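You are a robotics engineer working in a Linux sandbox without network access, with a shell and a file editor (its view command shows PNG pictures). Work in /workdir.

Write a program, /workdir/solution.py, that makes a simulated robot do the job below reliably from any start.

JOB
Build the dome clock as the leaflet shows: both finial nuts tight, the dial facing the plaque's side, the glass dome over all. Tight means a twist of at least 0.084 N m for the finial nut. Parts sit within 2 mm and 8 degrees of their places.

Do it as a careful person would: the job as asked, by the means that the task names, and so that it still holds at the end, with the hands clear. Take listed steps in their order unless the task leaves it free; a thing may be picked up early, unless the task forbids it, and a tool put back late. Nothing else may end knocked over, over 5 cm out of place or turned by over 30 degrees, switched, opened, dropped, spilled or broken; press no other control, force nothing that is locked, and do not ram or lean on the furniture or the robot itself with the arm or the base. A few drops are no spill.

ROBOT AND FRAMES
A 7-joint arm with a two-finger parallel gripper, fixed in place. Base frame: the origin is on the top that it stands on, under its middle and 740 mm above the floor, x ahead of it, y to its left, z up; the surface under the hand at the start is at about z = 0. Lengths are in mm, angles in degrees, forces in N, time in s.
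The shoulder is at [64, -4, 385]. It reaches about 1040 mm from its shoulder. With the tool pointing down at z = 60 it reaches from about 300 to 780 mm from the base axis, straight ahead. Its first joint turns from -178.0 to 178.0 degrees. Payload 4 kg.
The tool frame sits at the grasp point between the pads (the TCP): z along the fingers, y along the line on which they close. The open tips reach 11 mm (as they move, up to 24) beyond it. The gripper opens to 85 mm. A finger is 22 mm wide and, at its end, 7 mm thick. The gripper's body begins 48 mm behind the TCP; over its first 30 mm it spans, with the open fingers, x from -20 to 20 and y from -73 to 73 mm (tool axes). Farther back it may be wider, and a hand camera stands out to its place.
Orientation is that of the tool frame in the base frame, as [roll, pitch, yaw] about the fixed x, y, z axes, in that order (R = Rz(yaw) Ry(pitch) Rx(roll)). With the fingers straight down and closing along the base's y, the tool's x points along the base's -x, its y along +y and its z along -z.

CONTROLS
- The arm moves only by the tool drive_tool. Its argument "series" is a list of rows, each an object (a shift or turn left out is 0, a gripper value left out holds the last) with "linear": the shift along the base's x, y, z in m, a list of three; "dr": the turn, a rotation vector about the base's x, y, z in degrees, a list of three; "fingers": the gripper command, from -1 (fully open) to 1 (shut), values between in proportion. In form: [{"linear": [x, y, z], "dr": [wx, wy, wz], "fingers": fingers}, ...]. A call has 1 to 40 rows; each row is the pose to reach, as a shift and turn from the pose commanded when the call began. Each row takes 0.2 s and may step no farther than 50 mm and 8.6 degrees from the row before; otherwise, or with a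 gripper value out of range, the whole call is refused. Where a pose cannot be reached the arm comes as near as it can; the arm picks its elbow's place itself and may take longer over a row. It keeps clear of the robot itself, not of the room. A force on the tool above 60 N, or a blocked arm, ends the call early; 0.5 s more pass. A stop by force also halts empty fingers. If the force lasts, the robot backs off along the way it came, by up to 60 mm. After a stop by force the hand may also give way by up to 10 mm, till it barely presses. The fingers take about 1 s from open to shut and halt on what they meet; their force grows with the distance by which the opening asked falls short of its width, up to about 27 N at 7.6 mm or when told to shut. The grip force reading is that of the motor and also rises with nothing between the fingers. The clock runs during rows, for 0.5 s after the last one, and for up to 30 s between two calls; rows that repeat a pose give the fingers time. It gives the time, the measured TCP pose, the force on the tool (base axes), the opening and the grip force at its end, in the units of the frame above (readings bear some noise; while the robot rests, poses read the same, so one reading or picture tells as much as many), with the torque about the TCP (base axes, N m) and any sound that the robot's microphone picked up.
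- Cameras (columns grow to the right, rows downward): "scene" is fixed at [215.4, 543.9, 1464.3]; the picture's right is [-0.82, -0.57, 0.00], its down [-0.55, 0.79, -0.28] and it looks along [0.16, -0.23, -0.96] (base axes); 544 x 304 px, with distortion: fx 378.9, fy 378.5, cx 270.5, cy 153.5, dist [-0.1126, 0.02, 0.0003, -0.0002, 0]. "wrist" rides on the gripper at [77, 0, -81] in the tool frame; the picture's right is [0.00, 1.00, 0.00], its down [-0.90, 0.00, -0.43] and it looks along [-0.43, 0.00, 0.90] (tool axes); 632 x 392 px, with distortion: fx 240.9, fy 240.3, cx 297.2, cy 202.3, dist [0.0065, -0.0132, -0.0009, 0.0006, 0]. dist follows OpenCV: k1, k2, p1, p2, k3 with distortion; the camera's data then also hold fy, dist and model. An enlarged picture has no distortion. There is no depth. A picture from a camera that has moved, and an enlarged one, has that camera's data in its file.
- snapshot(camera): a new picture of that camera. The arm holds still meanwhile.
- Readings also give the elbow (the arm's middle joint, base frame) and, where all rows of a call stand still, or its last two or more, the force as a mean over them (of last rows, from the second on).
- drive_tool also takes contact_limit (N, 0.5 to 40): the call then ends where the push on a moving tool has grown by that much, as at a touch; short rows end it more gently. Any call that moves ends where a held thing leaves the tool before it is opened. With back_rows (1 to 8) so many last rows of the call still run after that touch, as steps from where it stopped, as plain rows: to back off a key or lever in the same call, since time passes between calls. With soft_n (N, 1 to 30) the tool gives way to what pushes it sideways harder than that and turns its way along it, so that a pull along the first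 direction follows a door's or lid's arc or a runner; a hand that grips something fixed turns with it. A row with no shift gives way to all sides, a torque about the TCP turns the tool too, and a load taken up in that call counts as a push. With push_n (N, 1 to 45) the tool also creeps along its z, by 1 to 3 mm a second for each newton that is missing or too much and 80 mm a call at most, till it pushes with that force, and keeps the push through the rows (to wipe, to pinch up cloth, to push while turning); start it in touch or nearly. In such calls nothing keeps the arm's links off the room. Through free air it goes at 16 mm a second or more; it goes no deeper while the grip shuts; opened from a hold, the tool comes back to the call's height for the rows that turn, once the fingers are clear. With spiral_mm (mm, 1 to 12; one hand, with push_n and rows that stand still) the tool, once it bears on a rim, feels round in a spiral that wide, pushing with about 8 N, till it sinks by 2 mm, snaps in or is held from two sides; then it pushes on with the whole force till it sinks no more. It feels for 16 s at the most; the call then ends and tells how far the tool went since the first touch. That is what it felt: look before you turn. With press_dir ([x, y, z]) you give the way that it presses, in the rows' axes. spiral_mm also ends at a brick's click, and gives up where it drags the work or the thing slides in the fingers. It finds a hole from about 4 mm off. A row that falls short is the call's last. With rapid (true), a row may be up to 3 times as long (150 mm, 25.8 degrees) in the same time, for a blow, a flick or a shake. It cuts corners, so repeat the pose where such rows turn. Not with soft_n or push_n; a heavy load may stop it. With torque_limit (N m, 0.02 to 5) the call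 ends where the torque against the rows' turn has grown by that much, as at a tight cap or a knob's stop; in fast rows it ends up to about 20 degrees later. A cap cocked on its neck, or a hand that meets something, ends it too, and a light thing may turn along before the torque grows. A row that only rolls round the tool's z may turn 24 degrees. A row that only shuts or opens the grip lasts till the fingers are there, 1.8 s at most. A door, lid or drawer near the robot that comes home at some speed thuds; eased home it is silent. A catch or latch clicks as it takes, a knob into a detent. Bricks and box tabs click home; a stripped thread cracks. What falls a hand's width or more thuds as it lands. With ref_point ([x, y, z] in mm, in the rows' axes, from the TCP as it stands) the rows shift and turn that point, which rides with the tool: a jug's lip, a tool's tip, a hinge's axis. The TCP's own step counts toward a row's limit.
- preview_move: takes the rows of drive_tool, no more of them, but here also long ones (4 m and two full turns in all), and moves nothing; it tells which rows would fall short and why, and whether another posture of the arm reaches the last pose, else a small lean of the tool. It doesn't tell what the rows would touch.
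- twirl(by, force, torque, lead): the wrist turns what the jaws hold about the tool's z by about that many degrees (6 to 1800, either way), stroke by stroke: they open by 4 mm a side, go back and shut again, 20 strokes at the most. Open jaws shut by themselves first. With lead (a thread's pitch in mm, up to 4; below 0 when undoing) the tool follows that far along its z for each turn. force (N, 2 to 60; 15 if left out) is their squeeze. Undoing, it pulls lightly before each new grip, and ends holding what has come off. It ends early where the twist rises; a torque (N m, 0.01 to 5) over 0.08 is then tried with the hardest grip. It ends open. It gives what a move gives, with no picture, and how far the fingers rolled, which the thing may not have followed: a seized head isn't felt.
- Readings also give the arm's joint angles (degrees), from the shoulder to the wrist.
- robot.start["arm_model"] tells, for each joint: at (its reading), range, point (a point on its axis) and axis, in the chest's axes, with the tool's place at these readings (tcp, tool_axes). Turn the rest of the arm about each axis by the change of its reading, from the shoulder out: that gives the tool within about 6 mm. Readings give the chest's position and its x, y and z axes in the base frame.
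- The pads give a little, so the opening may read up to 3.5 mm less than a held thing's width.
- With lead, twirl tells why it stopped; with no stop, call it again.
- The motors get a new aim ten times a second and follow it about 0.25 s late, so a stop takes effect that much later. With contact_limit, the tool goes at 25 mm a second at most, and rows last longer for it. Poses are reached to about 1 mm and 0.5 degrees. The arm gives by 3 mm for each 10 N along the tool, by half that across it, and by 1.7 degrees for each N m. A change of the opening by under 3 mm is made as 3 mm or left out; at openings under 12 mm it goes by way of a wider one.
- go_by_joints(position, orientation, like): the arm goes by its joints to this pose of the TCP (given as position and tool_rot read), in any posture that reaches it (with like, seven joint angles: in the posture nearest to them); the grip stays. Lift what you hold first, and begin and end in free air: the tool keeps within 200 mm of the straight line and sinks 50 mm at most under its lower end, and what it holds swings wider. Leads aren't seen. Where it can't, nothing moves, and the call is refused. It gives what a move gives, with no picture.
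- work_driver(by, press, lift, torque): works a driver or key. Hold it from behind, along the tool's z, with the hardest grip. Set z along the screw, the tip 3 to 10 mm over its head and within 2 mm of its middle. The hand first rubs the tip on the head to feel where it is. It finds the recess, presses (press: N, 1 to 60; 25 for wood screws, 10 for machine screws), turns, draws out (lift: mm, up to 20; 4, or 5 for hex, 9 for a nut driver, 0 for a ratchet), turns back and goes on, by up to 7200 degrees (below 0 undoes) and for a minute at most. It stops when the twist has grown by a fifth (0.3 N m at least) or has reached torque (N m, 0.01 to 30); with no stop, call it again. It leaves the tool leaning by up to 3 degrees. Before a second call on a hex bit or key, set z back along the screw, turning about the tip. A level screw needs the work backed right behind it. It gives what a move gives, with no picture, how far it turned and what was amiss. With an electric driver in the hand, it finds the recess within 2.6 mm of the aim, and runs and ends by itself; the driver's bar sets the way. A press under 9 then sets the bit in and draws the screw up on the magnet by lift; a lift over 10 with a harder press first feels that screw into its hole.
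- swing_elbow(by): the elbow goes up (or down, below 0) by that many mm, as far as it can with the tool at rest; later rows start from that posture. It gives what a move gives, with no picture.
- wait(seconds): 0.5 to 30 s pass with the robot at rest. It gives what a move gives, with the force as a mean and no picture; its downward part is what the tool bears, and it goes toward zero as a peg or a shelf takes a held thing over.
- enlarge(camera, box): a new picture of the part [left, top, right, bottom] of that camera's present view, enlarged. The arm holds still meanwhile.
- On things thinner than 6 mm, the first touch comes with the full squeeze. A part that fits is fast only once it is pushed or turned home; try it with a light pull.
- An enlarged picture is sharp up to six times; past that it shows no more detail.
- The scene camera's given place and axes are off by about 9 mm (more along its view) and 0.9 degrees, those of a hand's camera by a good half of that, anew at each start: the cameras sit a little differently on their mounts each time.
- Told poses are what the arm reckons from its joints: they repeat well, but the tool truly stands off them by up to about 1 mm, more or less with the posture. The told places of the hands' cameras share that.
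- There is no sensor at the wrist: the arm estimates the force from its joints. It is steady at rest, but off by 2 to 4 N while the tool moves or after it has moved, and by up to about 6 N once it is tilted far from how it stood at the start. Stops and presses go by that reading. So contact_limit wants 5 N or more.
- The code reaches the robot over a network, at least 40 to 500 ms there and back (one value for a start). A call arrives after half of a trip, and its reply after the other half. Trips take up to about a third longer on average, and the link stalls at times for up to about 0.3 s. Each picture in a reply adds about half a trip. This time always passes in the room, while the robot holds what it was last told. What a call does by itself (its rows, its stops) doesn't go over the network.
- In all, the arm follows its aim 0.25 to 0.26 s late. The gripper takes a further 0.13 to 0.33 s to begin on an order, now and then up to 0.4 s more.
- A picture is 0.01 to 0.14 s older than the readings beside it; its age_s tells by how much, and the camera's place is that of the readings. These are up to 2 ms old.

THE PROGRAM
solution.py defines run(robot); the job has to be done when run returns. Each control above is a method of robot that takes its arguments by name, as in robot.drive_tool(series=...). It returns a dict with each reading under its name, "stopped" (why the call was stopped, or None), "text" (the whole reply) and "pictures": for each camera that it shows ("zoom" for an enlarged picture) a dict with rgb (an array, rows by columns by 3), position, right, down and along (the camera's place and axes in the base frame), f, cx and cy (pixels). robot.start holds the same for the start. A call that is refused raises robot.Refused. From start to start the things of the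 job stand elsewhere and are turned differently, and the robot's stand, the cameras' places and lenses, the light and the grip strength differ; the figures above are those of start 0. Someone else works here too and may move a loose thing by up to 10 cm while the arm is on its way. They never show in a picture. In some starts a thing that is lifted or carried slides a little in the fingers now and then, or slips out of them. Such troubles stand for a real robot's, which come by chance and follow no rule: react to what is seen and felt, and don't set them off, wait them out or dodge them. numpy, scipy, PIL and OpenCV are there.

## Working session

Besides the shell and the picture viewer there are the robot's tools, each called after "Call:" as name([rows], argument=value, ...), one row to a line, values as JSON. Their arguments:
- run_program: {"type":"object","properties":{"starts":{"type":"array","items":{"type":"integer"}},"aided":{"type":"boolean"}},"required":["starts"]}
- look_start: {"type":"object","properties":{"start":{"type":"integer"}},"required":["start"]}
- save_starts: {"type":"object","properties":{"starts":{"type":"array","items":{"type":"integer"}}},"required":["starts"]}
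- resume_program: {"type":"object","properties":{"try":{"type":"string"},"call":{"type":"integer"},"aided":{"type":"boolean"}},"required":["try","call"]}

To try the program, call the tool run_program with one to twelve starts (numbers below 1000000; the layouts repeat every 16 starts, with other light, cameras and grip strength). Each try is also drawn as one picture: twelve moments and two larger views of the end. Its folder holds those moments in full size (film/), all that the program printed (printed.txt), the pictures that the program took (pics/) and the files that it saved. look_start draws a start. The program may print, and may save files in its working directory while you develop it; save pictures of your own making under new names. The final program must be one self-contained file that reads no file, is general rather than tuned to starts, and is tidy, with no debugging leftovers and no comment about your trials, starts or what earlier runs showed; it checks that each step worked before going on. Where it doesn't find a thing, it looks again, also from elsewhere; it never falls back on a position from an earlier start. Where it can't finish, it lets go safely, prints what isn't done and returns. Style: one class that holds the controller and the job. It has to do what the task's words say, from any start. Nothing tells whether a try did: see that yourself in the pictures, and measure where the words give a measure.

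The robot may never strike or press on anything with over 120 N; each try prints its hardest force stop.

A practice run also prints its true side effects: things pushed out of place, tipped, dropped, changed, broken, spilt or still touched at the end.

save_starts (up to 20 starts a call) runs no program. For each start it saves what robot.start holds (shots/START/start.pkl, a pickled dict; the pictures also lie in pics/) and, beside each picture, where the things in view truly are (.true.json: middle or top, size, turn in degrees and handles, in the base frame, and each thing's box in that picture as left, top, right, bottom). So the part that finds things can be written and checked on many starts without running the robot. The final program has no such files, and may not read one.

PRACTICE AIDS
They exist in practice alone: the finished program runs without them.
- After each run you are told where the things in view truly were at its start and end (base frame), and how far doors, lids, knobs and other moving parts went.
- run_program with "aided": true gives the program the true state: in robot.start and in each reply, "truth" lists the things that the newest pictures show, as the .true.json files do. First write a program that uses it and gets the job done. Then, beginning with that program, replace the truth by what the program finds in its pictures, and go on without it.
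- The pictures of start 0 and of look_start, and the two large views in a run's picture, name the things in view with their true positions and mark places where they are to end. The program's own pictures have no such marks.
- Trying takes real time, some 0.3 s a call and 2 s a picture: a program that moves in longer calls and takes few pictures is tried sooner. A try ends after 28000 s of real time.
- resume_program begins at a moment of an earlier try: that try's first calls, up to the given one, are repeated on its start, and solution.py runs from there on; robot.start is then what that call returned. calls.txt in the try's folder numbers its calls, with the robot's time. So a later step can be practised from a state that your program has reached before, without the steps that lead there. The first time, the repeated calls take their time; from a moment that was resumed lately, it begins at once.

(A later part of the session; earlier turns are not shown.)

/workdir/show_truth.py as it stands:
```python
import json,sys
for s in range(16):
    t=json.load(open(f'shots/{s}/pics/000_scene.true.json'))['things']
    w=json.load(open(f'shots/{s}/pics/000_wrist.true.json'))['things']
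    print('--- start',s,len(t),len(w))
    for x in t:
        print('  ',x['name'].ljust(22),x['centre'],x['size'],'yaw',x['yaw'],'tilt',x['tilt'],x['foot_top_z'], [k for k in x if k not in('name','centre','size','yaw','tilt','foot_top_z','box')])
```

```bash
cd /workdir; python3 show_truth.py | tail -n +150
```

```text
   dome clock movement    [395.0, -230.0, 27.0] [52.0, 29.0, 54.0] yaw 56.0 tilt 0 [0.0, 54.0] []
   dial crest             [298.0, -162.0, 27.0] [38.0, 4.0, 26.0] yaw -135.0 tilt 0 [14.0, 40.0] []
   glass dome             [141.0, -224.0, 89.0] [104.0, 106.0, 178.0] yaw 119.0 tilt 0 [0.0, 178.0] []
   finial nut             [299.0, 129.0, 7.0] [13.0, 14.0, 25.0] yaw -80.0 tilt 90 [0.0, 13.0] []
--- start 9 16 16
   dome clock base        [465.0, 194.0, 50.0] [128.0, 130.0, 99.0] yaw -137.0 tilt 0 [0.0, 99.0] []
   guard cup              [288.0, 357.0, 7.0] [23.0, 23.0, 13.0] yaw -43.0 tilt 0 [0.0, 13.0] []
   pendulum carrier       [642.0, 220.0, 27.0] [41.0, 41.0, 58.0] yaw -55.0 tilt 24 [-8.0, 62.0] []
   pendulum ball          [524.0, 484.0, 8.0] [16.0, 16.0, 16.0] yaw -21.0 tilt 0 [0.0, 16.0] []
   pendulum ball          [351.0, 232.0, 8.0] [16.0, 16.0, 16.0] yaw -20.0 tilt 0 [0.0, 16.0] []
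   pendulum ball          [605.0, 104.0, 8.0] [16.0, 16.0, 16.0] yaw 68.0 tilt 0 [0.0, 16.0] []
   pendulum ball          [483.0, 296.0, 8.0] [16.0, 16.0, 16.0] yaw -118.0 tilt 158 [-2.0, 18.0] []
   column plinth          [577.0, 155.0, 5.0] [16.0, 16.0, 10.0] yaw -160.0 tilt 0 [0.0, 10.0] []
   fluted column          [730.0, 357.0, 37.0] [11.0, 12.0, 56.0] yaw -128.0 tilt 0 [9.0, 65.0] []
   column plinth          [734.0, 397.0, 14.0] [16.0, 16.0, 10.0] yaw 158.0 tilt 0 [9.0, 19.0] []
   fluted column          [684.0, 298.0, 37.0] [11.0, 12.0, 56.0] yaw -128.0 tilt 0 [9.0, 65.0] []
   clock platform         [333.0, 98.0, 25.0] [94.0, 26.0, 12.0] yaw -137.0 tilt 0 [19.0, 31.0] []
   dome clock movement    [442.0, -51.0, 15.0] [52.0, 29.0, 54.0] yaw 105.0 tilt 87 [-2.0, 31.0] []
   dial crest             [342.0, 24.0, 27.0] [38.0, 4.0, 26.0] yaw -137.0 tilt 0 [14.0, 40.0] []
   glass dome             [251.0, -114.0, 89.0] [104.0, 106.0, 178.0] yaw 92.0 tilt 0 [0.0, 178.0] []
   finial nut             [367.0, 281.0, 7.0] [13.0, 14.0, 25.0] yaw 63.0 tilt 90 [0.0, 13.0] []
--- start 10 16 16
   dome clock base        [486.0, 269.0, 50.0] [128.0, 130.0, 99.0] yaw 0.0 tilt 0 [0.0, 99.0] []
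   guard cup              [89.0, 344.0, 7.0] [23.0, 23.0, 13.0] yaw -58.0 tilt 0 [0.0, 13.0] []
   pendulum carrier       [534.0, 160.0, 29.0] [41.0, 41.0, 58.0] yaw -151.0 tilt 0 [0.0, 58.0] []
   pendulum ball          [318.0, 283.0, 17.0] [16.0, 16.0, 16.0] yaw 62.0 tilt 0 [9.0, 25.0] []
   pendulum ball          [220.0, 169.0, 8.0] [16.0, 16.0, 16.0] yaw 26.0 tilt 0 [0.0, 16.0] []
   pendulum ball          [478.0, 357.0, 8.0] [16.0, 16.0, 16.0] yaw 73.0 tilt 79 [-5.0, 20.0] []
   pendulum ball          [376.0, 412.0, 17.0] [16.0, 16.0, 16.0] yaw 16.0 tilt 0 [9.0, 25.0] []
   column plinth          [368.0, 73.0, 5.0] [16.0, 16.0, 10.0] yaw 117.0 tilt 0 [0.0, 10.0] []
   fluted column          [246.0, 417.0, 37.0] [11.0, 12.0, 56.0] yaw -8.0 tilt 0 [9.0, 65.0] []
   column plinth          [278.0, 140.0, 5.0] [16.0, 16.0, 10.0] yaw 21.0 tilt 0 [0.0, 10.0] []
   fluted column          [320.0, 407.0, 37.0] [11.0, 12.0, 56.0] yaw -8.0 tilt 0 [9.0, 65.0] []
   clock platform         [663.0, 232.0, 25.0] [94.0, 26.0, 12.0] yaw 0.0 tilt 0 [19.0, 31.0] []
   dome clock movement    [736.0, 168.0, 36.0] [52.0, 29.0, 54.0] yaw -4.0 tilt 0 [9.0, 63.0] []
   dial crest             [707.0, 292.0, 27.0] [38.0, 4.0, 26.0] yaw 0.0 tilt 0 [14.0, 40.0] []
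   glass dome             [855.0, 197.0, 89.0] [104.0, 106.0, 178.0] yaw 31.0 tilt 0 [0.0, 178.0] []
   finial nut             [685.0, 420.0, 7.0] [13.0, 14.0, 25.0] yaw -150.0 tilt 90 [0.0, 13.0] []
--- start 11 16 16
   dome clock base        [507.0, 145.0, 50.0] [128.0, 130.0, 99.0] yaw -120.0 tilt 0 [0.0, 99.0] []
   guard cup              [491.0, 307.0, 10.0] [23.0, 23.0, 13.0] yaw -58.0 tilt 31 [-2.0, 23.0] []
   pendulum carrier       [327.0, 297.0, 29.0] [41.0, 41.0, 58.0] yaw 43.0 tilt 0 [0.0, 58.0] []
   pendulum ball          [485.0, 390.0, 8.0] [16.0, 16.0, 16.0] yaw 54.0 tilt 0 [0.0, 16.0] []
   pendulum ball          [544.0, 484.0, 8.0] [16.0, 16.0, 16.0] yaw -158.0 tilt 0 [0.0, 16.0] []
   pendulum ball          [694.0, 277.0, 17.0] [16.0, 16.0, 16.0] yaw 50.0 tilt 0 [9.0, 25.0] []
   pendulum ball          [680.0, 173.0, 8.0] [16.0, 16.0, 16.0] yaw 3.0 tilt 60 [-5.0, 22.0] []
   column plinth          [645.0, 500.0, 5.0] [16.0, 16.0, 10.0] yaw -144.0 tilt 0 [0.0, 10.0] []
   fluted column          [704.0, 308.0, 37.0] [11.0, 12.0, 56.0] yaw -135.0 tilt 0 [9.0, 65.0] []
   column plinth          [643.0, 294.0, 14.0] [16.0, 16.0, 10.0] yaw 16.0 tilt 0 [9.0, 19.0] []
   fluted column          [650.0, 255.0, 37.0] [11.0, 12.0, 56.0] yaw -135.0 tilt 0 [9.0, 65.0] []
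   clock platform         [322.0, 88.0, 25.0] [94.0, 26.0, 12.0] yaw -135.0 tilt 0 [19.0, 31.0] []
   dome clock movement    [461.0, -30.0, 15.0] [52.0, 29.0, 54.0] yaw 27.0 tilt 87 [-2.0, 31.0] []
   dial crest             [333.0, 15.0, 27.0] [38.0, 4.0, 26.0] yaw -135.0 tilt 0 [14.0, 40.0] []
   glass dome             [276.0, -157.0, 89.0] [104.0, 106.0, 178.0] yaw -56.0 tilt 0 [0.0, 178.0] []
   finial nut             [441.0, 407.0, 7.0] [13.0, 14.0, 25.0] yaw -120.0 tilt 90 [0.0, 13.0] []
--- start 12 16 16
   dome clock base        [259.0, 412.0, 50.0] [128.0, 130.0, 99.0] yaw -169.0 tilt 0 [0.0, 99.0] []
   guard cup              [94.0, 404.0, 7.0] [23.0, 23.0, 13.0] yaw 142.0 tilt 0 [0.0, 13.0] []
   pendulum carrier       [116.0, 346.0, 29.0] [41.0, 41.0, 58.0] yaw -80.0 tilt 0 [0.0, 58.0] []
   pendulum ball          [419.0, 541.0, 8.0] [16.0, 16.0, 16.0] yaw -24.0 tilt 0 [0.0, 16.0] []
   pendulum ball          [326.0, 625.0, 17.0] [16.0, 16.0, 16.0] yaw 73.0 tilt 0 [9.0, 25.0] []
   pendulum ball          [146.0, 486.0, 8.0] [16.0, 16.0, 16.0] yaw 152.0 tilt 158 [-2.0, 18.0] []
   pendulum ball          [274.0, 754.0, 8.0] [16.0, 16.0, 16.0] yaw 105.0 tilt 0 [0.0, 16.0] []
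   column plinth          [369.0, 373.0, 5.0] [16.0, 16.0, 10.0] yaw -174.0 tilt 0 [0.0, 10.0] []
   fluted column          [367.0, 659.0, 37.0] [11.0, 12.0, 56.0] yaw -85.0 tilt 0 [9.0, 65.0] []
   column plinth          [452.0, 655.0, 5.0] [16.0, 16.0, 10.0] yaw -137.0 tilt 0 [0.0, 10.0] []
   fluted column          [373.0, 584.0, 37.0] [11.0, 12.0, 56.0] yaw -85.0 tilt 0 [9.0, 65.0] []
   clock platform         [265.0, 240.0, 25.0] [94.0, 26.0, 12.0] yaw -90.0 tilt 0 [19.0, 31.0] []
   dome clock movement    [458.0, 151.0, 27.0] [52.0, 29.0, 54.0] yaw 165.0 tilt 0 [0.0, 54.0] []
   glass dome             [226.0, 40.0, 89.0] [104.0, 106.0, 178.0] yaw -74.0 tilt 0 [0.0, 178.0] []
   finial nut             [143.0, 428.0, 7.0] [13.0, 14.0, 25.0] yaw 48.0 tilt 90 [0.0, 13.0] []
   finial nut             [407.0, 443.0, 7.0] [13.0, 14.0, 25.0] yaw 6.0 tilt 90 [0.0, 13.0] []
--- start 13 16 16
   dome clock base        [470.0, 214.0, 50.0] [128.0, 130.0, 99.0] yaw -4.0 tilt 0 [0.0, 99.0] []
   guard cup              [367.0, -43.0, 7.0] [23.0, 23.0, 13.0] yaw 6.0 tilt 0 [0.0, 13.0] []
   pendulum carrier       [506.0, 324.0, 29.0] [41.0, 41.0, 58.0] yaw -94.0 tilt 0 [0.0, 58.0] []
   pendulum ball          [294.0, 234.0, 17.0] [16.0, 16.0, 16.0] yaw 86.0 tilt 0 [9.0, 25.0] []
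   pendulum ball          [171.0, 133.0, 8.0] [16.0, 16.0, 16.0] yaw 115.0 tilt 0 [0.0, 16.0] []
   pendulum ball          [272.0, 321.0, 8.0] [16.0, 16.0, 16.0] yaw 53.0 tilt 0 [0.0, 16.0] []
   pendulum ball          [468.0, 107.0, 8.0] [16.0, 16.0, 16.0] yaw -162.0 tilt 0 [0.0, 16.0] []
   column plinth          [513.0, 7.0, 5.0] [16.0, 16.0, 10.0] yaw 45.0 tilt 0 [0.0, 10.0] []
   fluted column          [235.0, 280.0, 37.0] [11.0, 12.0, 56.0] yaw 0.0 tilt 0 [9.0, 65.0] []
   column plinth          [241.0, 458.0, 5.0] [16.0, 16.0, 10.0] yaw 127.0 tilt 0 [0.0, 10.0] []
   fluted column          [310.0, 280.0, 37.0] [11.0, 12.0, 56.0] yaw 0.0 tilt 0 [9.0, 65.0] []
   clock platform         [667.0, 171.0, 25.0] [94.0, 26.0, 12.0] yaw 2.0 tilt 0 [19.0, 31.0] []
   dome clock movement    [665.0, -18.0, 27.0] [52.0, 29.0, 54.0] yaw -13.0 tilt 0 [0.0, 54.0] []
   dial crest             [710.0, 232.0, 27.0] [38.0, 4.0, 26.0] yaw 2.0 tilt 0 [14.0, 40.0] []
   glass dome             [824.0, 207.0, 89.0] [104.0, 106.0, 178.0] yaw 8.0 tilt 0 [0.0, 178.0] []
   finial nut             [454.0, 5.0, 7.0] [13.0, 14.0, 25.0] yaw 18.0 tilt 90 [0.0, 13.0] []
--- start 14 16 16
   dome clock base        [569.0, 95.0, 50.0] [128.0, 130.0, 99.0] yaw -164.0 tilt 0 [0.0, 99.0] []
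   guard cup              [414.0, 230.0, 7.0] [23.0, 23.0, 13.0] yaw 52.0 tilt 0 [0.0, 13.0] []
   pendulum carrier       [359.0, 173.0, 29.0] [41.0, 41.0, 58.0] yaw -88.0 tilt 0 [0.0, 58.0] []
   pendulum ball          [554.0, 396.0, 8.0] [16.0, 16.0, 16.0] yaw -121.0 tilt 0 [0.0, 16.0] []
   pendulum ball          [602.0, 344.0, 17.0] [16.0, 16.0, 16.0] yaw 83.0 tilt 0 [9.0, 25.0] []
   pendulum ball          [492.0, 273.0, 8.0] [16.0, 16.0, 16.0] yaw 74.0 tilt 0 [0.0, 16.0] []
   pendulum ball          [615.0, -34.0, 8.0] [16.0, 16.0, 16.0] yaw -153.0 tilt 0 [0.0, 16.0] []
   column plinth          [844.0, 244.0, 5.0] [16.0, 16.0, 10.0] yaw -66.0 tilt 0 [0.0, 10.0] []
   fluted column          [773.0, 245.0, 37.0] [11.0, 12.0, 56.0] yaw -142.0 tilt 0 [9.0, 65.0] []
   column plinth          [803.0, 300.0, 9.0] [16.0, 16.0, 10.0] yaw -99.0 tilt 46 [-3.0, 20.0] []
   fluted column          [714.0, 199.0, 37.0] [11.0, 12.0, 56.0] yaw -142.0 tilt 0 [9.0, 65.0] []
   clock platform         [392.0, 18.0, 25.0] [94.0, 26.0, 12.0] yaw -135.0 tilt 0 [19.0, 31.0] []
   dome clock movement    [375.0, -172.0, 27.0] [52.0, 29.0, 54.0] yaw -125.0 tilt 0 [0.0, 54.0] []
   dial crest             [404.0, -56.0, 27.0] [38.0, 4.0, 26.0] yaw -135.0 tilt 0 [14.0, 40.0] []
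   glass dome             [251.0, -135.0, 89.0] [104.0, 106.0, 178.0] yaw -120.0 tilt 0 [0.0, 178.0] []
   finial nut             [285.0, 113.0, 7.0] [13.0, 14.0, 25.0] yaw -48.0 tilt 90 [0.0, 13.0] []
--- start 15 16 16
   dome clock base        [455.0, 37.0, 50.0] [128.0, 130.0, 99.0] yaw -131.0 tilt 0 [0.0, 99.0] []
   guard cup              [660.0, 73.0, 7.0] [23.0, 23.0, 13.0] yaw -49.0 tilt 0 [0.0, 13.0] []
   pendulum carrier       [579.0, 268.0, 36.0] [41.0, 41.0, 58.0] yaw -2.0 tilt 25 [1.0, 71.0] []
   pendulum ball          [557.0, 380.0, 8.0] [16.0, 16.0, 16.0] yaw 106.0 tilt 0 [0.0, 16.0] []
   pendulum ball          [499.0, 168.0, 8.0] [16.0, 16.0, 16.0] yaw 46.0 tilt 0 [0.0, 16.0] []
   pendulum ball          [579.0, -2.0, 8.0] [16.0, 16.0, 16.0] yaw 80.0 tilt 0 [0.0, 16.0] []
   pendulum ball          [587.0, -48.0, 8.0] [16.0, 16.0, 16.0] yaw 49.0 tilt 0 [0.0, 16.0] []
   column plinth          [524.0, -34.0, 5.0] [16.0, 16.0, 10.0] yaw 80.0 tilt 0 [0.0, 10.0] []
   fluted column          [679.0, 239.0, 37.0] [11.0, 12.0, 56.0] yaw -119.0 tilt 0 [9.0, 65.0] []
   column plinth          [506.0, 258.0, 14.0] [16.0, 16.0, 10.0] yaw 67.0 tilt 0 [9.0, 19.0] []
   fluted column          [642.0, 174.0, 37.0] [11.0, 12.0, 56.0] yaw -119.0 tilt 0 [9.0, 65.0] []
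   clock platform         [322.0, -53.0, 25.0] [94.0, 26.0, 12.0] yaw -135.0 tilt 0 [19.0, 31.0] []
   dome clock movement    [363.0, 182.0, 27.0] [52.0, 29.0, 54.0] yaw -168.0 tilt 0 [0.0, 54.0] []
   dial crest             [333.0, -126.0, 27.0] [38.0, 4.0, 26.0] yaw -135.0 tilt 0 [14.0, 40.0] []
   glass dome             [228.0, -219.0, 89.0] [104.0, 106.0, 178.0] yaw 61.0 tilt 0 [0.0, 178.0] []
   finial nut             [381.0, -257.0, 7.0] [13.0, 14.0, 25.0] yaw -6.0 tilt 90 [0.0, 13.0] []
```

View /workdir/pics/scenes0.png

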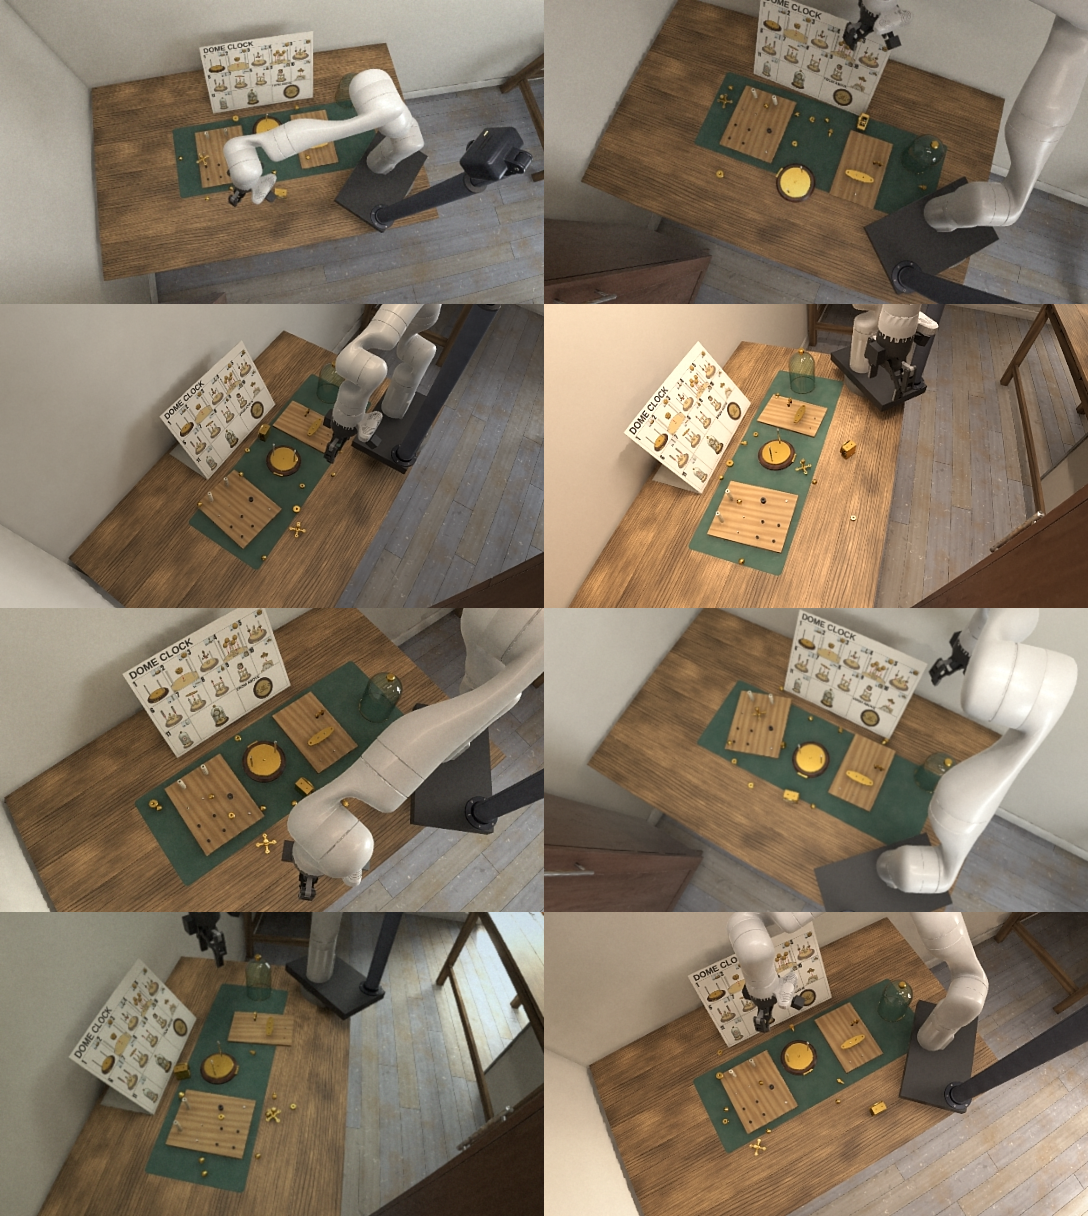

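View /workdir/pics/scenes1.png

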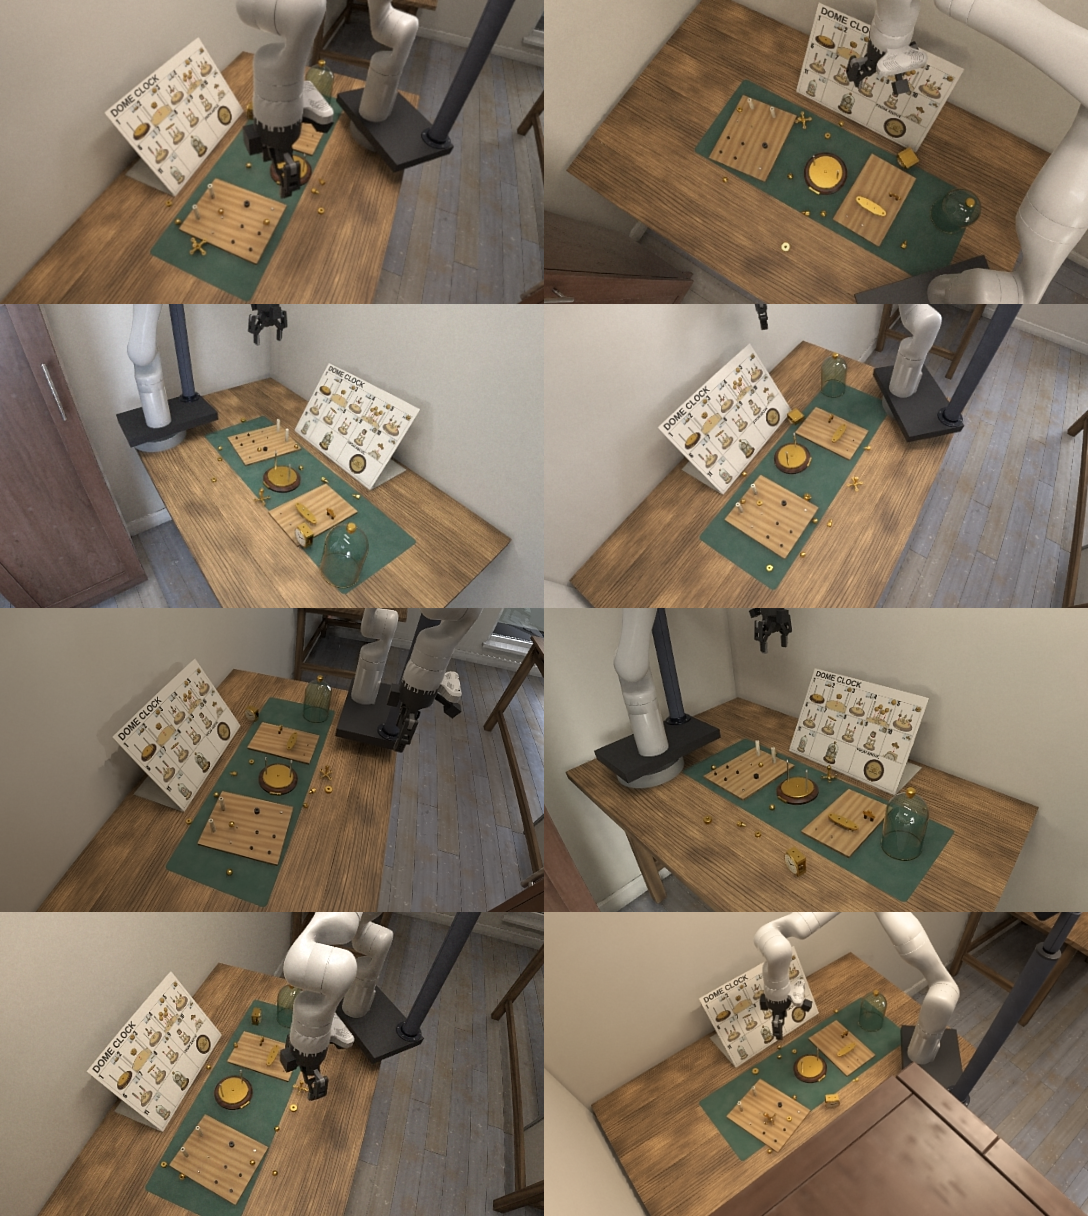

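```bash
mkdir -p /workdir/dev; cd /workdir; cat > dev/common.py <<'E'
import numpy as np, cv2, pickle, json, time
from scipy.spatial.transform import Rotation as Rot

def Rm(rpy): return Rot.from_euler('xyz', rpy, degrees=True).as_matrix()
def unit(v):
    v=np.asarray(v,float); return v/np.linalg.norm(v)
def Rz(a):
    return Rot.from_euler('z',a,degrees=True).as_matrix()
def down(yaw):
    # tool x points along heading yaw
    c,s=np.cos(np.radians(yaw)),np.sin(np.radians(yaw))
    x=np.array([c,s,0]);z=np.array([0,0,-1.]);return np.column_stack([x,np.cross(z,x),z])
CAM_P=np.array([77.,0,-81]); CAM_R=np.column_stack([[0,1,0],unit([-0.9028,0,-0.43]),unit([-0.43,0,0.9028])])
class Arm:
    def __init__(s,robot):
        s.r=robot; s.last=robot.start
        s.p=np.array(s.last['position'],float); s.R=Rm(s.last['tool_rot']); s.n=0
    def take(s,rep):
        s.last=rep; return rep
    def rows(s,p,R,step=45,ang=8,fingers=None):
        d=np.asarray(p,float)-s.p; w=Rot.from_matrix(R@s.R.T).as_rotvec(degrees=True)
        n=int(max(1,np.ceil(np.linalg.norm(d)/step),np.ceil(np.linalg.norm(w)/ang)))
        return d,w,n
    def move(s,p,R=None,step=45,ang=8,fingers=None,**kw):
        R=s.R if R is None else R
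        while True:
            d,w,n=s.rows(p,R,step,ang)
            m=min(n,40)
            ser=[{'linear':list(d*(i+1)/n/1000),'dr':list(w*(i+1)/n)} for i in range(m)]
            if fingers is not None:
                for q in ser:q['fingers']=fingers
            rep=s.take(s.r.drive_tool(series=ser,**kw))
            s.p=s.p+d*m/n; s.R=Rot.from_rotvec(w*m/n,degrees=True).as_matrix()@s.R
            if rep['stopped']:
                s.p=np.array(rep['position'],float); s.R=Rm(rep['tool_rot']); return rep
            if m==n: return rep
    def cam_to(s,eye,target,right_hint):
        a=unit(np.asarray(target,float)-eye); r=unit(right_hint-a*np.dot(right_hint,a)); dn=np.cross(a,r)
        R=np.column_stack([r,dn,a])@CAM_R.T
        return np.asarray(eye,float)-R@CAM_P,R
def save(name,pic,extra=None):
    cv2.imwrite(name+'.png',pic['rgb'][:,:,::-1])
    d={k:(np.asarray(v).tolist() if k!='model' else v) for k,v in pic.items() if k!='rgb'}
    if extra: d.update(extra)
    json.dump(d,open(name+'.json','w'))
E
cat > dev/e1.py <<'E'
def run(robot):
    a=Arm(robot)
    print(robot.start.keys())
    # leaflet view
    rep=a.move([480,120,300],down(135))
    print(rep['text']); print(rep.keys(), rep['pictures'].keys())
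    p,R=a.cam_to(np.array([450,130,330.]),[640,-50,110],unit([-1,-1,0]))
    print(p,R)
    rep=a.move(p,R)
    print(rep['text'])
    rep=robot.snapshot(camera='wrist'); print(rep['text'])
    rep=robot.enlarge(camera='wrist',box=[150,50,450,250]); print(rep['text']); print({k:v for k,v in rep['pictures']['zoom'].items() if k!='rgb'},rep['pictures']['zoom']['rgb'].shape)
E
cat dev/common.py dev/e1.py > solution.py
```

```text
(no output)
```

Call:
run_program(starts=[0], aided=true)

```text
start 0: the program ran to its end; ended at 8 s after 4 calls; force stops 0; side effects: none; picture: runs/002_start0/film.png
truly, at the start (base frame, mm): dome clock base middle [486.0, 109.0, 50.0], turned -45.0 degrees; guard cup middle [626.0, 142.0, 7.0], turned 10.0 degrees; pendulum carrier middle [629.0, 357.0, 38.0], turned 113.0 degrees; pendulum ball middle [706.0, 404.0, 8.0], turned -39.0 degrees; pendulum ball middle [370.0, 238.0, 8.0], turned 60.0 degrees; pendulum ball middle [523.0, 470.0, 8.0], turned 22.0 degrees; pendulum ball middle [471.0, 386.0, 8.0], turned 162.0 degrees; column plinth middle [440.0, 239.0, 5.0], turned 80.0 degrees; fluted column middle [668.0, 272.0, 37.0], turned -135.0 degrees; column plinth middle [407.0, 194.0, 5.0], turned 137.0 degrees; fluted column middle [615.0, 219.0, 37.0], turned -135.0 degrees; clock platform middle [295.0, 51.0, 25.0], turned -135.0 degrees; dome clock movement middle [300.0, 298.0, 27.0], turned -152.0 degrees; dial crest middle [307.0, -22.0, 27.0], turned -135.0 degrees; glass dome middle [304.0, -209.0, 89.0], turned -170.0 degrees; finial nut middle [453.0, -45.0, 7.0], turned -30.0 degrees
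truly, at the end (base frame, mm): dome clock base middle [486.0, 109.0, 50.0], turned -45.0 degrees; guard cup middle [626.0, 142.0, 7.0], turned 10.0 degrees; pendulum carrier middle [629.0, 357.0, 38.0], turned 113.0 degrees; pendulum ball middle [706.0, 404.0, 8.0], turned -39.0 degrees; pendulum ball middle [370.0, 238.0, 8.0], turned 60.0 degrees; pendulum ball middle [523.0, 470.0, 8.0], turned 22.0 degrees; pendulum ball middle [471.0, 386.0, 8.0], turned 162.0 degrees; column plinth middle [440.0, 239.0, 5.0], turned 80.0 degrees; fluted column middle [668.0, 272.0, 37.0], turned -135.0 degrees; column plinth middle [407.0, 194.0, 5.0], turned 137.0 degrees; fluted column middle [615.0, 219.0, 37.0], turned -135.0 degrees; clock platform middle [295.0, 51.0, 25.0], turned -135.0 degrees; dome clock movement middle [300.0, 298.0, 27.0], turned -152.0 degrees; dial crest middle [307.0, -22.0, 27.0], turned -135.0 degrees; glass dome middle [304.0, -209.0, 89.0], turned -170.0 degrees; finial nut middle [453.0, -45.0, 7.0], turned -30.0 degrees
dict_keys(['stopped', 'text', 'clock', 'position', 'tool_rot', 'contact_force', 'wrist_torque', 'finger_gap', 'gripper_force', 'joint angles', 'elbow', 'chest position', 'chest axes', 'truth', 'pictures', 'arm_model'])
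clock: 2.8
position: [479.6, 120.8, 299.3]
tool_rot: [-179.8, 0.1, 135.0]
contact_force: [-0.4, -0.8, 0.7]
wrist_torque: [-0.23, -0.16, -0.02]
finger_gap: 85.1
gripper_force: 0.0
joint angles: [20.1, 23.4, 5.7, 97.7, -2.4, 59.1, 121.5]
elbow: [219.1, 53.1, 771.0]
joints allow a turn about the tool's z of: [360.0, -120.0]
chest position: [0.0, -0.1, 384.8]
chest axes: [[1.0, 0.0, 0.0], [0.0, 1.0, 0.0], [0.0, 0.0, 1.0]]
dict_keys(['stopped', 'text', 'clock', 'position', 'tool_rot', 'contact_force', 'wrist_torque', 'finger_gap', 'gripper_force', 'joint angles', 'elbow', "joints allow a turn about the tool's z of", 'chest position', 'chest axes', 'truth', 'pictures']) dict_keys([])
[493.25280095  89.85446948 235.09198354] [[ 0.17190171 -0.69576284  0.69739793]
 [-0.18447858 -0.71814825 -0.67099236]
 [ 0.96768665 -0.01331025 -0.25180425]]
clock: 7.9
position: [487.4, 106.2, 271.7]
tool_rot: [138.8, -25.2, 75.6]
contact_force: [-1.6, -2.2, 1.3]
wrist_torque: [0.1, -0.27, 0.13]
finger_gap: 85.1
gripper_force: 0.0
joint angles: [-35.7, 52.8, -85.4, 145.0, -58.7, -69.0, 119.6]
elbow: [321.9, -202.0, 645.0]
out of reach, approached as far as the arm can: row 11 (row 11: joint 4 at its end (1 is at the shoulder); short by 3.0 mm and 4.0 degrees)
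joints allow a turn about the tool's z of: [310.0, -70.0]
chest position: [0.0, -0.1, 384.8]
chest axes: [[1.0, 0.0, 0.0], [0.0, 1.0, 0.0], [0.0, 0.0, 1.0]]
taken
1.94 times; it has an f, cx and cy of its own
{'position': array([446.4, 162.1, 359.1]), 'right': array([ 0.6603, -0.4575,  0.5956]), 'down': array([-0.5108, -0.855 , -0.0903]), 'along': array([ 0.5505, -0.2445, -0.7982]), 'f': 466.8, 'cx': 310.9, 'cy': 296.3, 'age_s': 0.047} (389, 632, 3)
```

```bash
cd /workdir; ls -R runs/002_start0; cat runs/002_start0/calls.txt
```

```text
runs/002_start0:
calls.txt
film
film.png
pics
printed.txt
solution.py

runs/002_start0/film:
00_0s.png
01_0s.png
02_0s.png
03_8s.png
04_8s.png
05_8s.png
06_8s.png
07_8s.png
08_8s.png
09_8s.png
10_8s.png
11_8s.png

runs/002_start0/pics:
000_scene.json
000_scene.png
000_wrist.json
000_wrist.png
004_wrist.json
004_wrist.png
005_zoom.json
005_zoom.png
1 2.8 s drive_tool
2 7.9 s drive_tool
3 8.1 s snapshot
4 8.3 s enlarge
```

View /workdir/runs/002_start0/film.png

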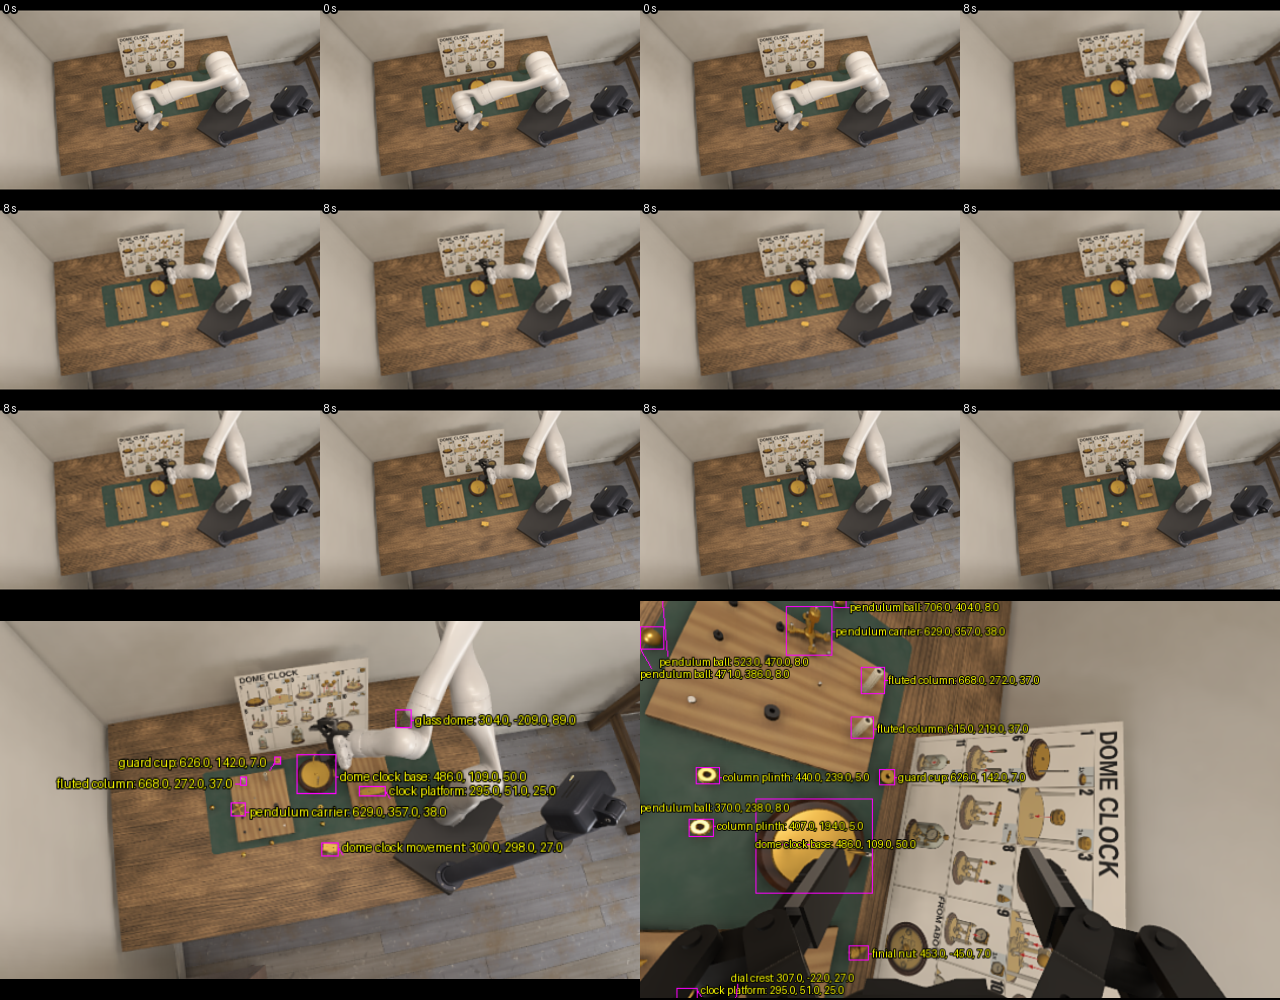

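```bash
cd /workdir; cat > dev/e1.py <<'E'
def proj(pic,P):
    d=np.asarray(P,float)-pic['position']
    return np.array([pic['cx']+pic['f']*d@pic['right']/(d@pic['along']), pic['cy']+pic['f']*d@pic['down']/(d@pic['along'])])
def run(robot):
    a=Arm(robot)
    rep=a.move([540,60,330],down(135))
    R=Rot.from_rotvec(np.array([-1,-1,0])/2**.5*15,degrees=True).as_matrix()@down(135)
    rep=a.move([590,-20,320],R)
    print(rep['text'])
    rep=robot.snapshot(camera='wrist')
    for y in (90,170,250):
      for x in (130,240,350):
        rep=robot.enlarge(camera='wrist',box=[x,y,x+130,y+90])
E
cat dev/common.py dev/e1.py > solution.py
```

```text
(no output)
```

Call:
run_program(starts=[0], aided=true)

```text
start 0: the program ran to its end; ended at 7 s after 12 calls; force stops 0; side effects: none; picture: runs/003_start0/film.png
truly, at the start (base frame, mm): dome clock base middle [486.0, 109.0, 50.0], turned -45.0 degrees; guard cup middle [626.0, 142.0, 7.0], turned 10.0 degrees; pendulum carrier middle [629.0, 357.0, 38.0], turned 113.0 degrees; pendulum ball middle [706.0, 404.0, 8.0], turned -39.0 degrees; pendulum ball middle [370.0, 238.0, 8.0], turned 60.0 degrees; pendulum ball middle [523.0, 470.0, 8.0], turned 22.0 degrees; pendulum ball middle [471.0, 386.0, 8.0], turned 162.0 degrees; column plinth middle [440.0, 239.0, 5.0], turned 80.0 degrees; fluted column middle [668.0, 272.0, 37.0], turned -135.0 degrees; column plinth middle [407.0, 194.0, 5.0], turned 137.0 degrees; fluted column middle [615.0, 219.0, 37.0], turned -135.0 degrees; clock platform middle [295.0, 51.0, 25.0], turned -135.0 degrees; dome clock movement middle [300.0, 298.0, 27.0], turned -152.0 degrees; dial crest middle [307.0, -22.0, 27.0], turned -135.0 degrees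; glass dome middle [304.0, -209.0, 89.0], turned -170.0 degrees; finial nut middle [453.0, -45.0, 7.0], turned -30.0 degrees
truly, at the end (base frame, mm): dome clock base middle [486.0, 109.0, 50.0], turned -45.0 degrees; guard cup middle [626.0, 142.0, 7.0], turned 10.0 degrees; pendulum carrier middle [629.0, 357.0, 38.0], turned 113.0 degrees; fluted column middle [668.0, 272.0, 37.0], turned -135.0 degrees; clock platform middle [295.0, 51.0, 25.0], turned -135.0 degrees; dome clock movement middle [300.0, 298.0, 27.0], turned -152.0 degrees; glass dome middle [304.0, -209.0, 89.0], turned -170.0 degrees; finial nut middle [453.0, -45.0, 7.0], turned -30.0 degrees; leaflet middle [635.0, -41.0, 133.0], turned -135.0 degrees; movement parts board middle [316.0, 30.0, 11.0], turned -135.0 degrees; pendulum parts board middle [576.0, 301.0, 13.0], turned -135.0 degrees
clock: 4.4
position: [590.1, -19.5, 320.4]
tool_rot: [-179.8, 14.6, 135.0]
contact_force: [-0.7, -0.4, 1.2]
wrist_torque: [0.11, -0.03, 0.15]
finger_gap: 85.1
gripper_force: 0.0
joint angles: [12.8, 27.6, 13.1, 88.9, 5.8, 54.3, 130.2]
elbow: [251.9, 38.0, 757.0]
joints allow a turn about the tool's z of: [360.0, -80.0]
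chest position: [0.0, -0.1, 384.8]
chest axes: [[1.0, 0.0, 0.0], [0.0, 1.0, 0.0], [0.0, 0.0, 1.0]]
```

```bash
cd /workdir; ls runs/003_start0/pics; python3 -c "
import cv2,glob,numpy as np
f=sorted(glob.glob('runs/003_start0/pics/*zoom.png'))
im=[cv2.imread(x) for x in f];print(im[0].shape)
g=np.vstack([np.hstack(im[i*3:i*3+3]) for i in range(3)])
cv2.imwrite('pics/leaf.png',g[::-1,::-1])
"
```

```text
000_scene.json
000_scene.png
000_wrist.json
000_wrist.png
003_wrist.json
003_wrist.png
004_zoom.json
004_zoom.png
005_zoom.json
005_zoom.png
006_zoom.json
006_zoom.png
008_zoom.json
008_zoom.png
009_zoom.json
009_zoom.png
010_zoom.json
010_zoom.png
011_zoom.json
011_zoom.png
012_zoom.json
012_zoom.png
013_zoom.json
013_zoom.png
(389, 632, 3)
```

View /workdir/pics/leaf.png

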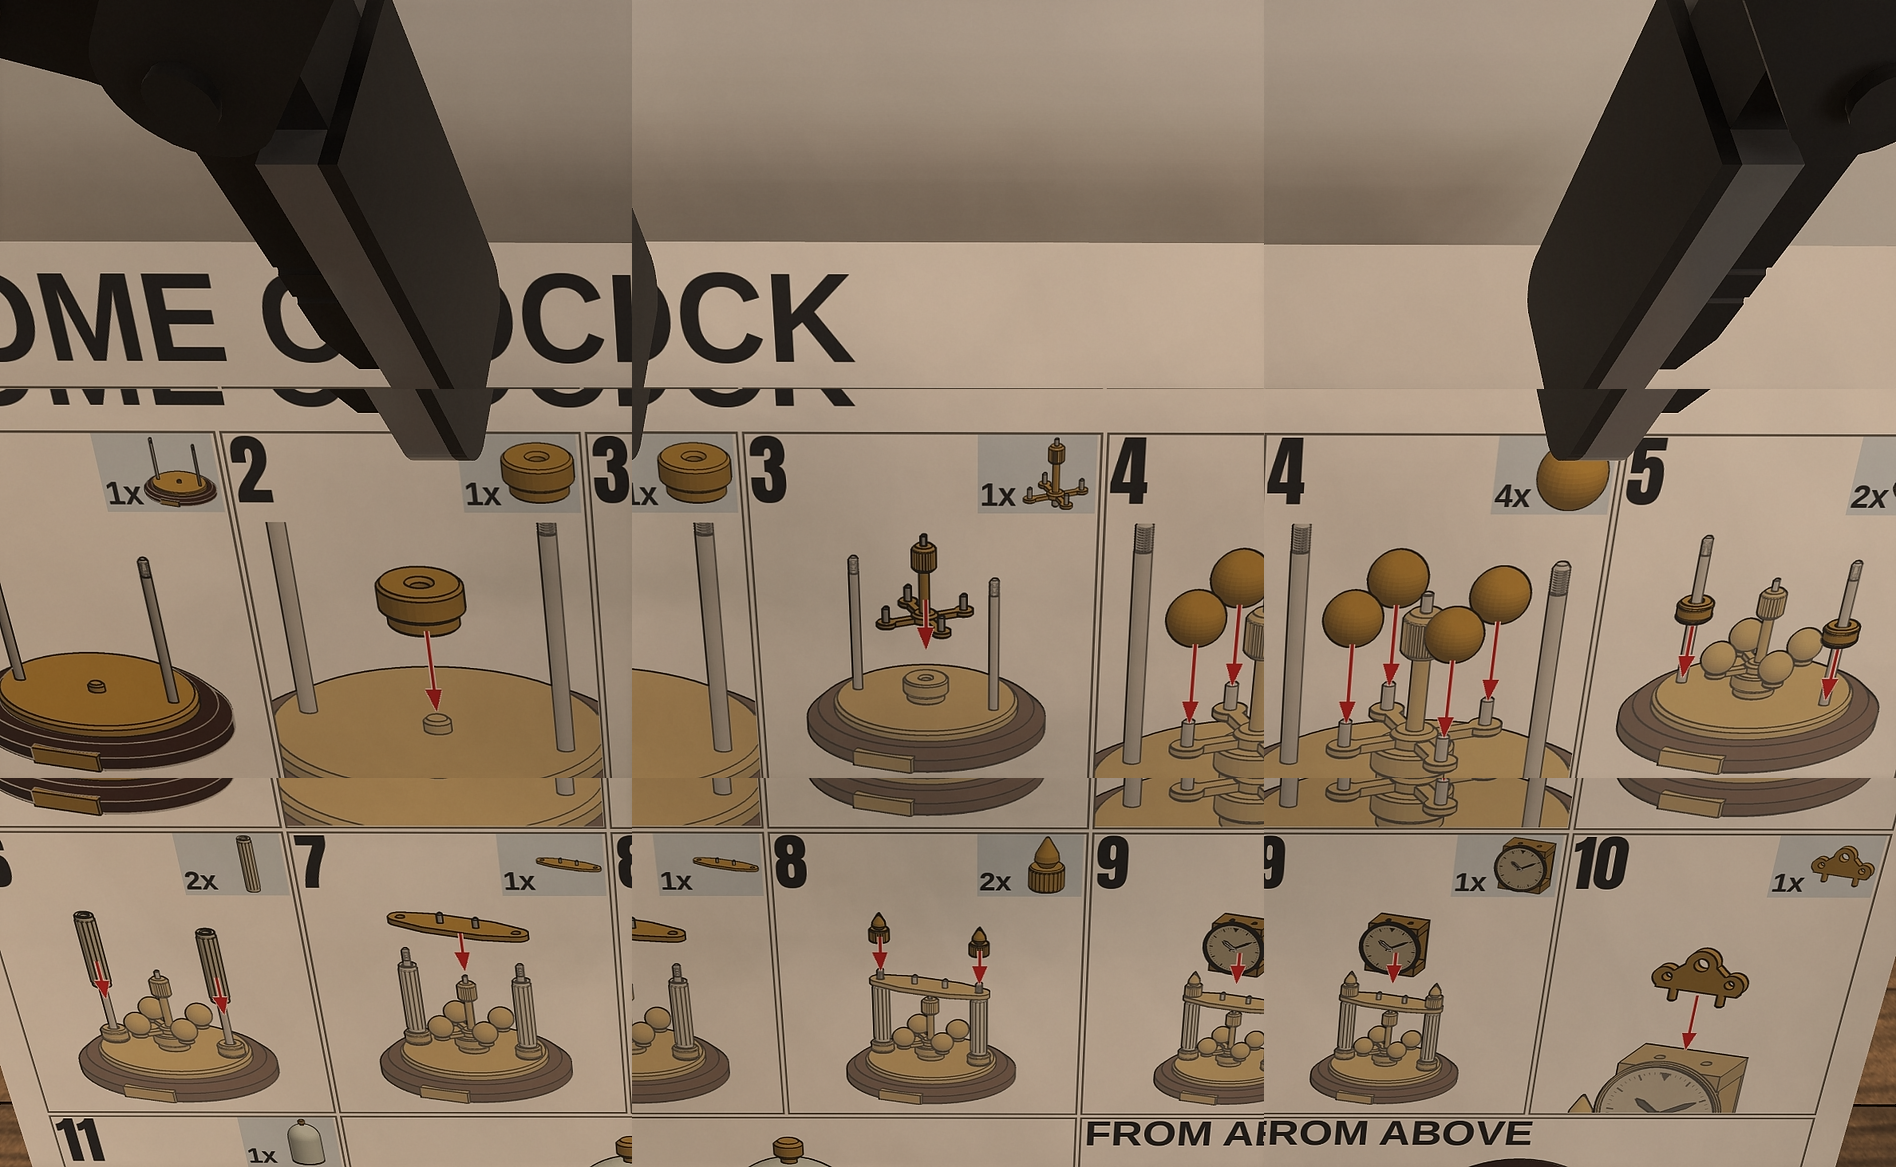

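```bash
cd /workdir; cat >> dev/common.py <<'E'
def proj(pic,P):
    d=np.asarray(P,float)-pic['position']
    return np.array([pic['cx']+pic['f']*d@pic['right']/(d@pic['along']), pic['cy']+pic['f']*d@pic['down']/(d@pic['along'])])
def campic(a):
    p=np.array(a.last['position']);R=Rm(a.last['tool_rot']);C=R@CAM_R
    return dict(position=p+R@CAM_P,right=C[:,0],down=C[:,1],along=C[:,2],f=240.9,cx=297.2,cy=202.3)
def zoom(a,P,name,k=6):
    u=proj(campic(a),P);w=632/k/2;h=392/k/2
    u=np.clip(u,[w,h],[632-w,392-h])
    rep=a.r.enlarge(camera='wrist',box=[int(u[0]-w),int(u[1]-h),int(u[0]+w),int(u[1]+h)])
    save(name,rep['pictures']['zoom'],dict(tp=rep['position'],tr=rep['tool_rot'])); return rep
def tilted(yaw,t):
    return down(yaw)@Rot.from_euler('y',t,degrees=True).as_matrix()
E
cat > dev/e1.py <<'E'
def run(robot):
    a=Arm(robot)
    rep=a.move([540,60,330],down(135))
    R=Rot.from_rotvec(np.array([-1,-1,0])/2**.5*15,degrees=True).as_matrix()@down(135)
    c=np.array([635,-41,133.]);ex=unit([-1,-1,0]);up=unit([.3,-.3,.9])
    for j,v in enumerate((55,-20,-95)):
        for i,u in enumerate((-140,-70,0,70,140)):
            P=c+ex*u+up*v
            if j==2 and i in (1,): continue
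            rep=a.move(P+np.array([-55,55,105]),R)
            zoom(a,P,f'L{j}{i}',k=2.6)
E
cat dev/common.py dev/e1.py > solution.py
```

```text
(no output)
```

Call:
run_program(starts=[0], aided=true)

```text
start 0: the program crashed; ended at 6 s after 3 calls; force stops 0; side effects: none; picture: runs/004_start0/film.png
truly, at the start (base frame, mm): dome clock base middle [486.0, 109.0, 50.0], turned -45.0 degrees; guard cup middle [626.0, 142.0, 7.0], turned 10.0 degrees; pendulum carrier middle [629.0, 357.0, 38.0], turned 113.0 degrees; pendulum ball middle [706.0, 404.0, 8.0], turned -39.0 degrees; pendulum ball middle [370.0, 238.0, 8.0], turned 60.0 degrees; pendulum ball middle [523.0, 470.0, 8.0], turned 22.0 degrees; pendulum ball middle [471.0, 386.0, 8.0], turned 162.0 degrees; column plinth middle [440.0, 239.0, 5.0], turned 80.0 degrees; fluted column middle [668.0, 272.0, 37.0], turned -135.0 degrees; column plinth middle [407.0, 194.0, 5.0], turned 137.0 degrees; fluted column middle [615.0, 219.0, 37.0], turned -135.0 degrees; clock platform middle [295.0, 51.0, 25.0], turned -135.0 degrees; dome clock movement middle [300.0, 298.0, 27.0], turned -152.0 degrees; dial crest middle [307.0, -22.0, 27.0], turned -135.0 degrees; glass dome middle [304.0, -209.0, 89.0], turned -170.0 degrees; finial nut middle [453.0, -45.0, 7.0], turned -30.0 degrees
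truly, at the end (base frame, mm): dome clock base middle [486.0, 109.0, 50.0], turned -45.0 degrees; guard cup middle [626.0, 142.0, 7.0], turned 10.0 degrees; pendulum carrier middle [629.0, 357.0, 38.0], turned 113.0 degrees; fluted column middle [668.0, 272.0, 37.0], turned -135.0 degrees; clock platform middle [295.0, 51.0, 25.0], turned -135.0 degrees; dome clock movement middle [300.0, 298.0, 27.0], turned -152.0 degrees; glass dome middle [304.0, -209.0, 89.0], turned -170.0 degrees; finial nut middle [453.0, -45.0, 7.0], turned -30.0 degrees; leaflet middle [635.0, -41.0, 133.0], turned -135.0 degrees; pendulum parts board middle [576.0, 301.0, 13.0], turned -135.0 degrees
Traceback (most recent call last):
  File "solution.py", line 69, in run
    zoom(a,P,f'L{j}{i}',k=2.6)
    ~~~~^^^^^^^^^^^^^^^^^^^^^^
  File "solution.py", line 56, in zoom
    save(name,rep['pictures']['zoom'],dict(tp=rep['position'],tr=rep['tool_rot'])); return rep
                                              ~~~^^^^^^^^^^^^
KeyError: 'position'
```

```bash
cd /workdir; sed -i "s/dict(tp=rep\['position'\],tr=rep\['tool_rot'\])/dict(tp=a.last['position'],tr=a.last['tool_rot'],gap=a.last['finger_gap'])/" dev/common.py; cat dev/common.py dev/e1.py > solution.py
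```

```text
(no output)
```

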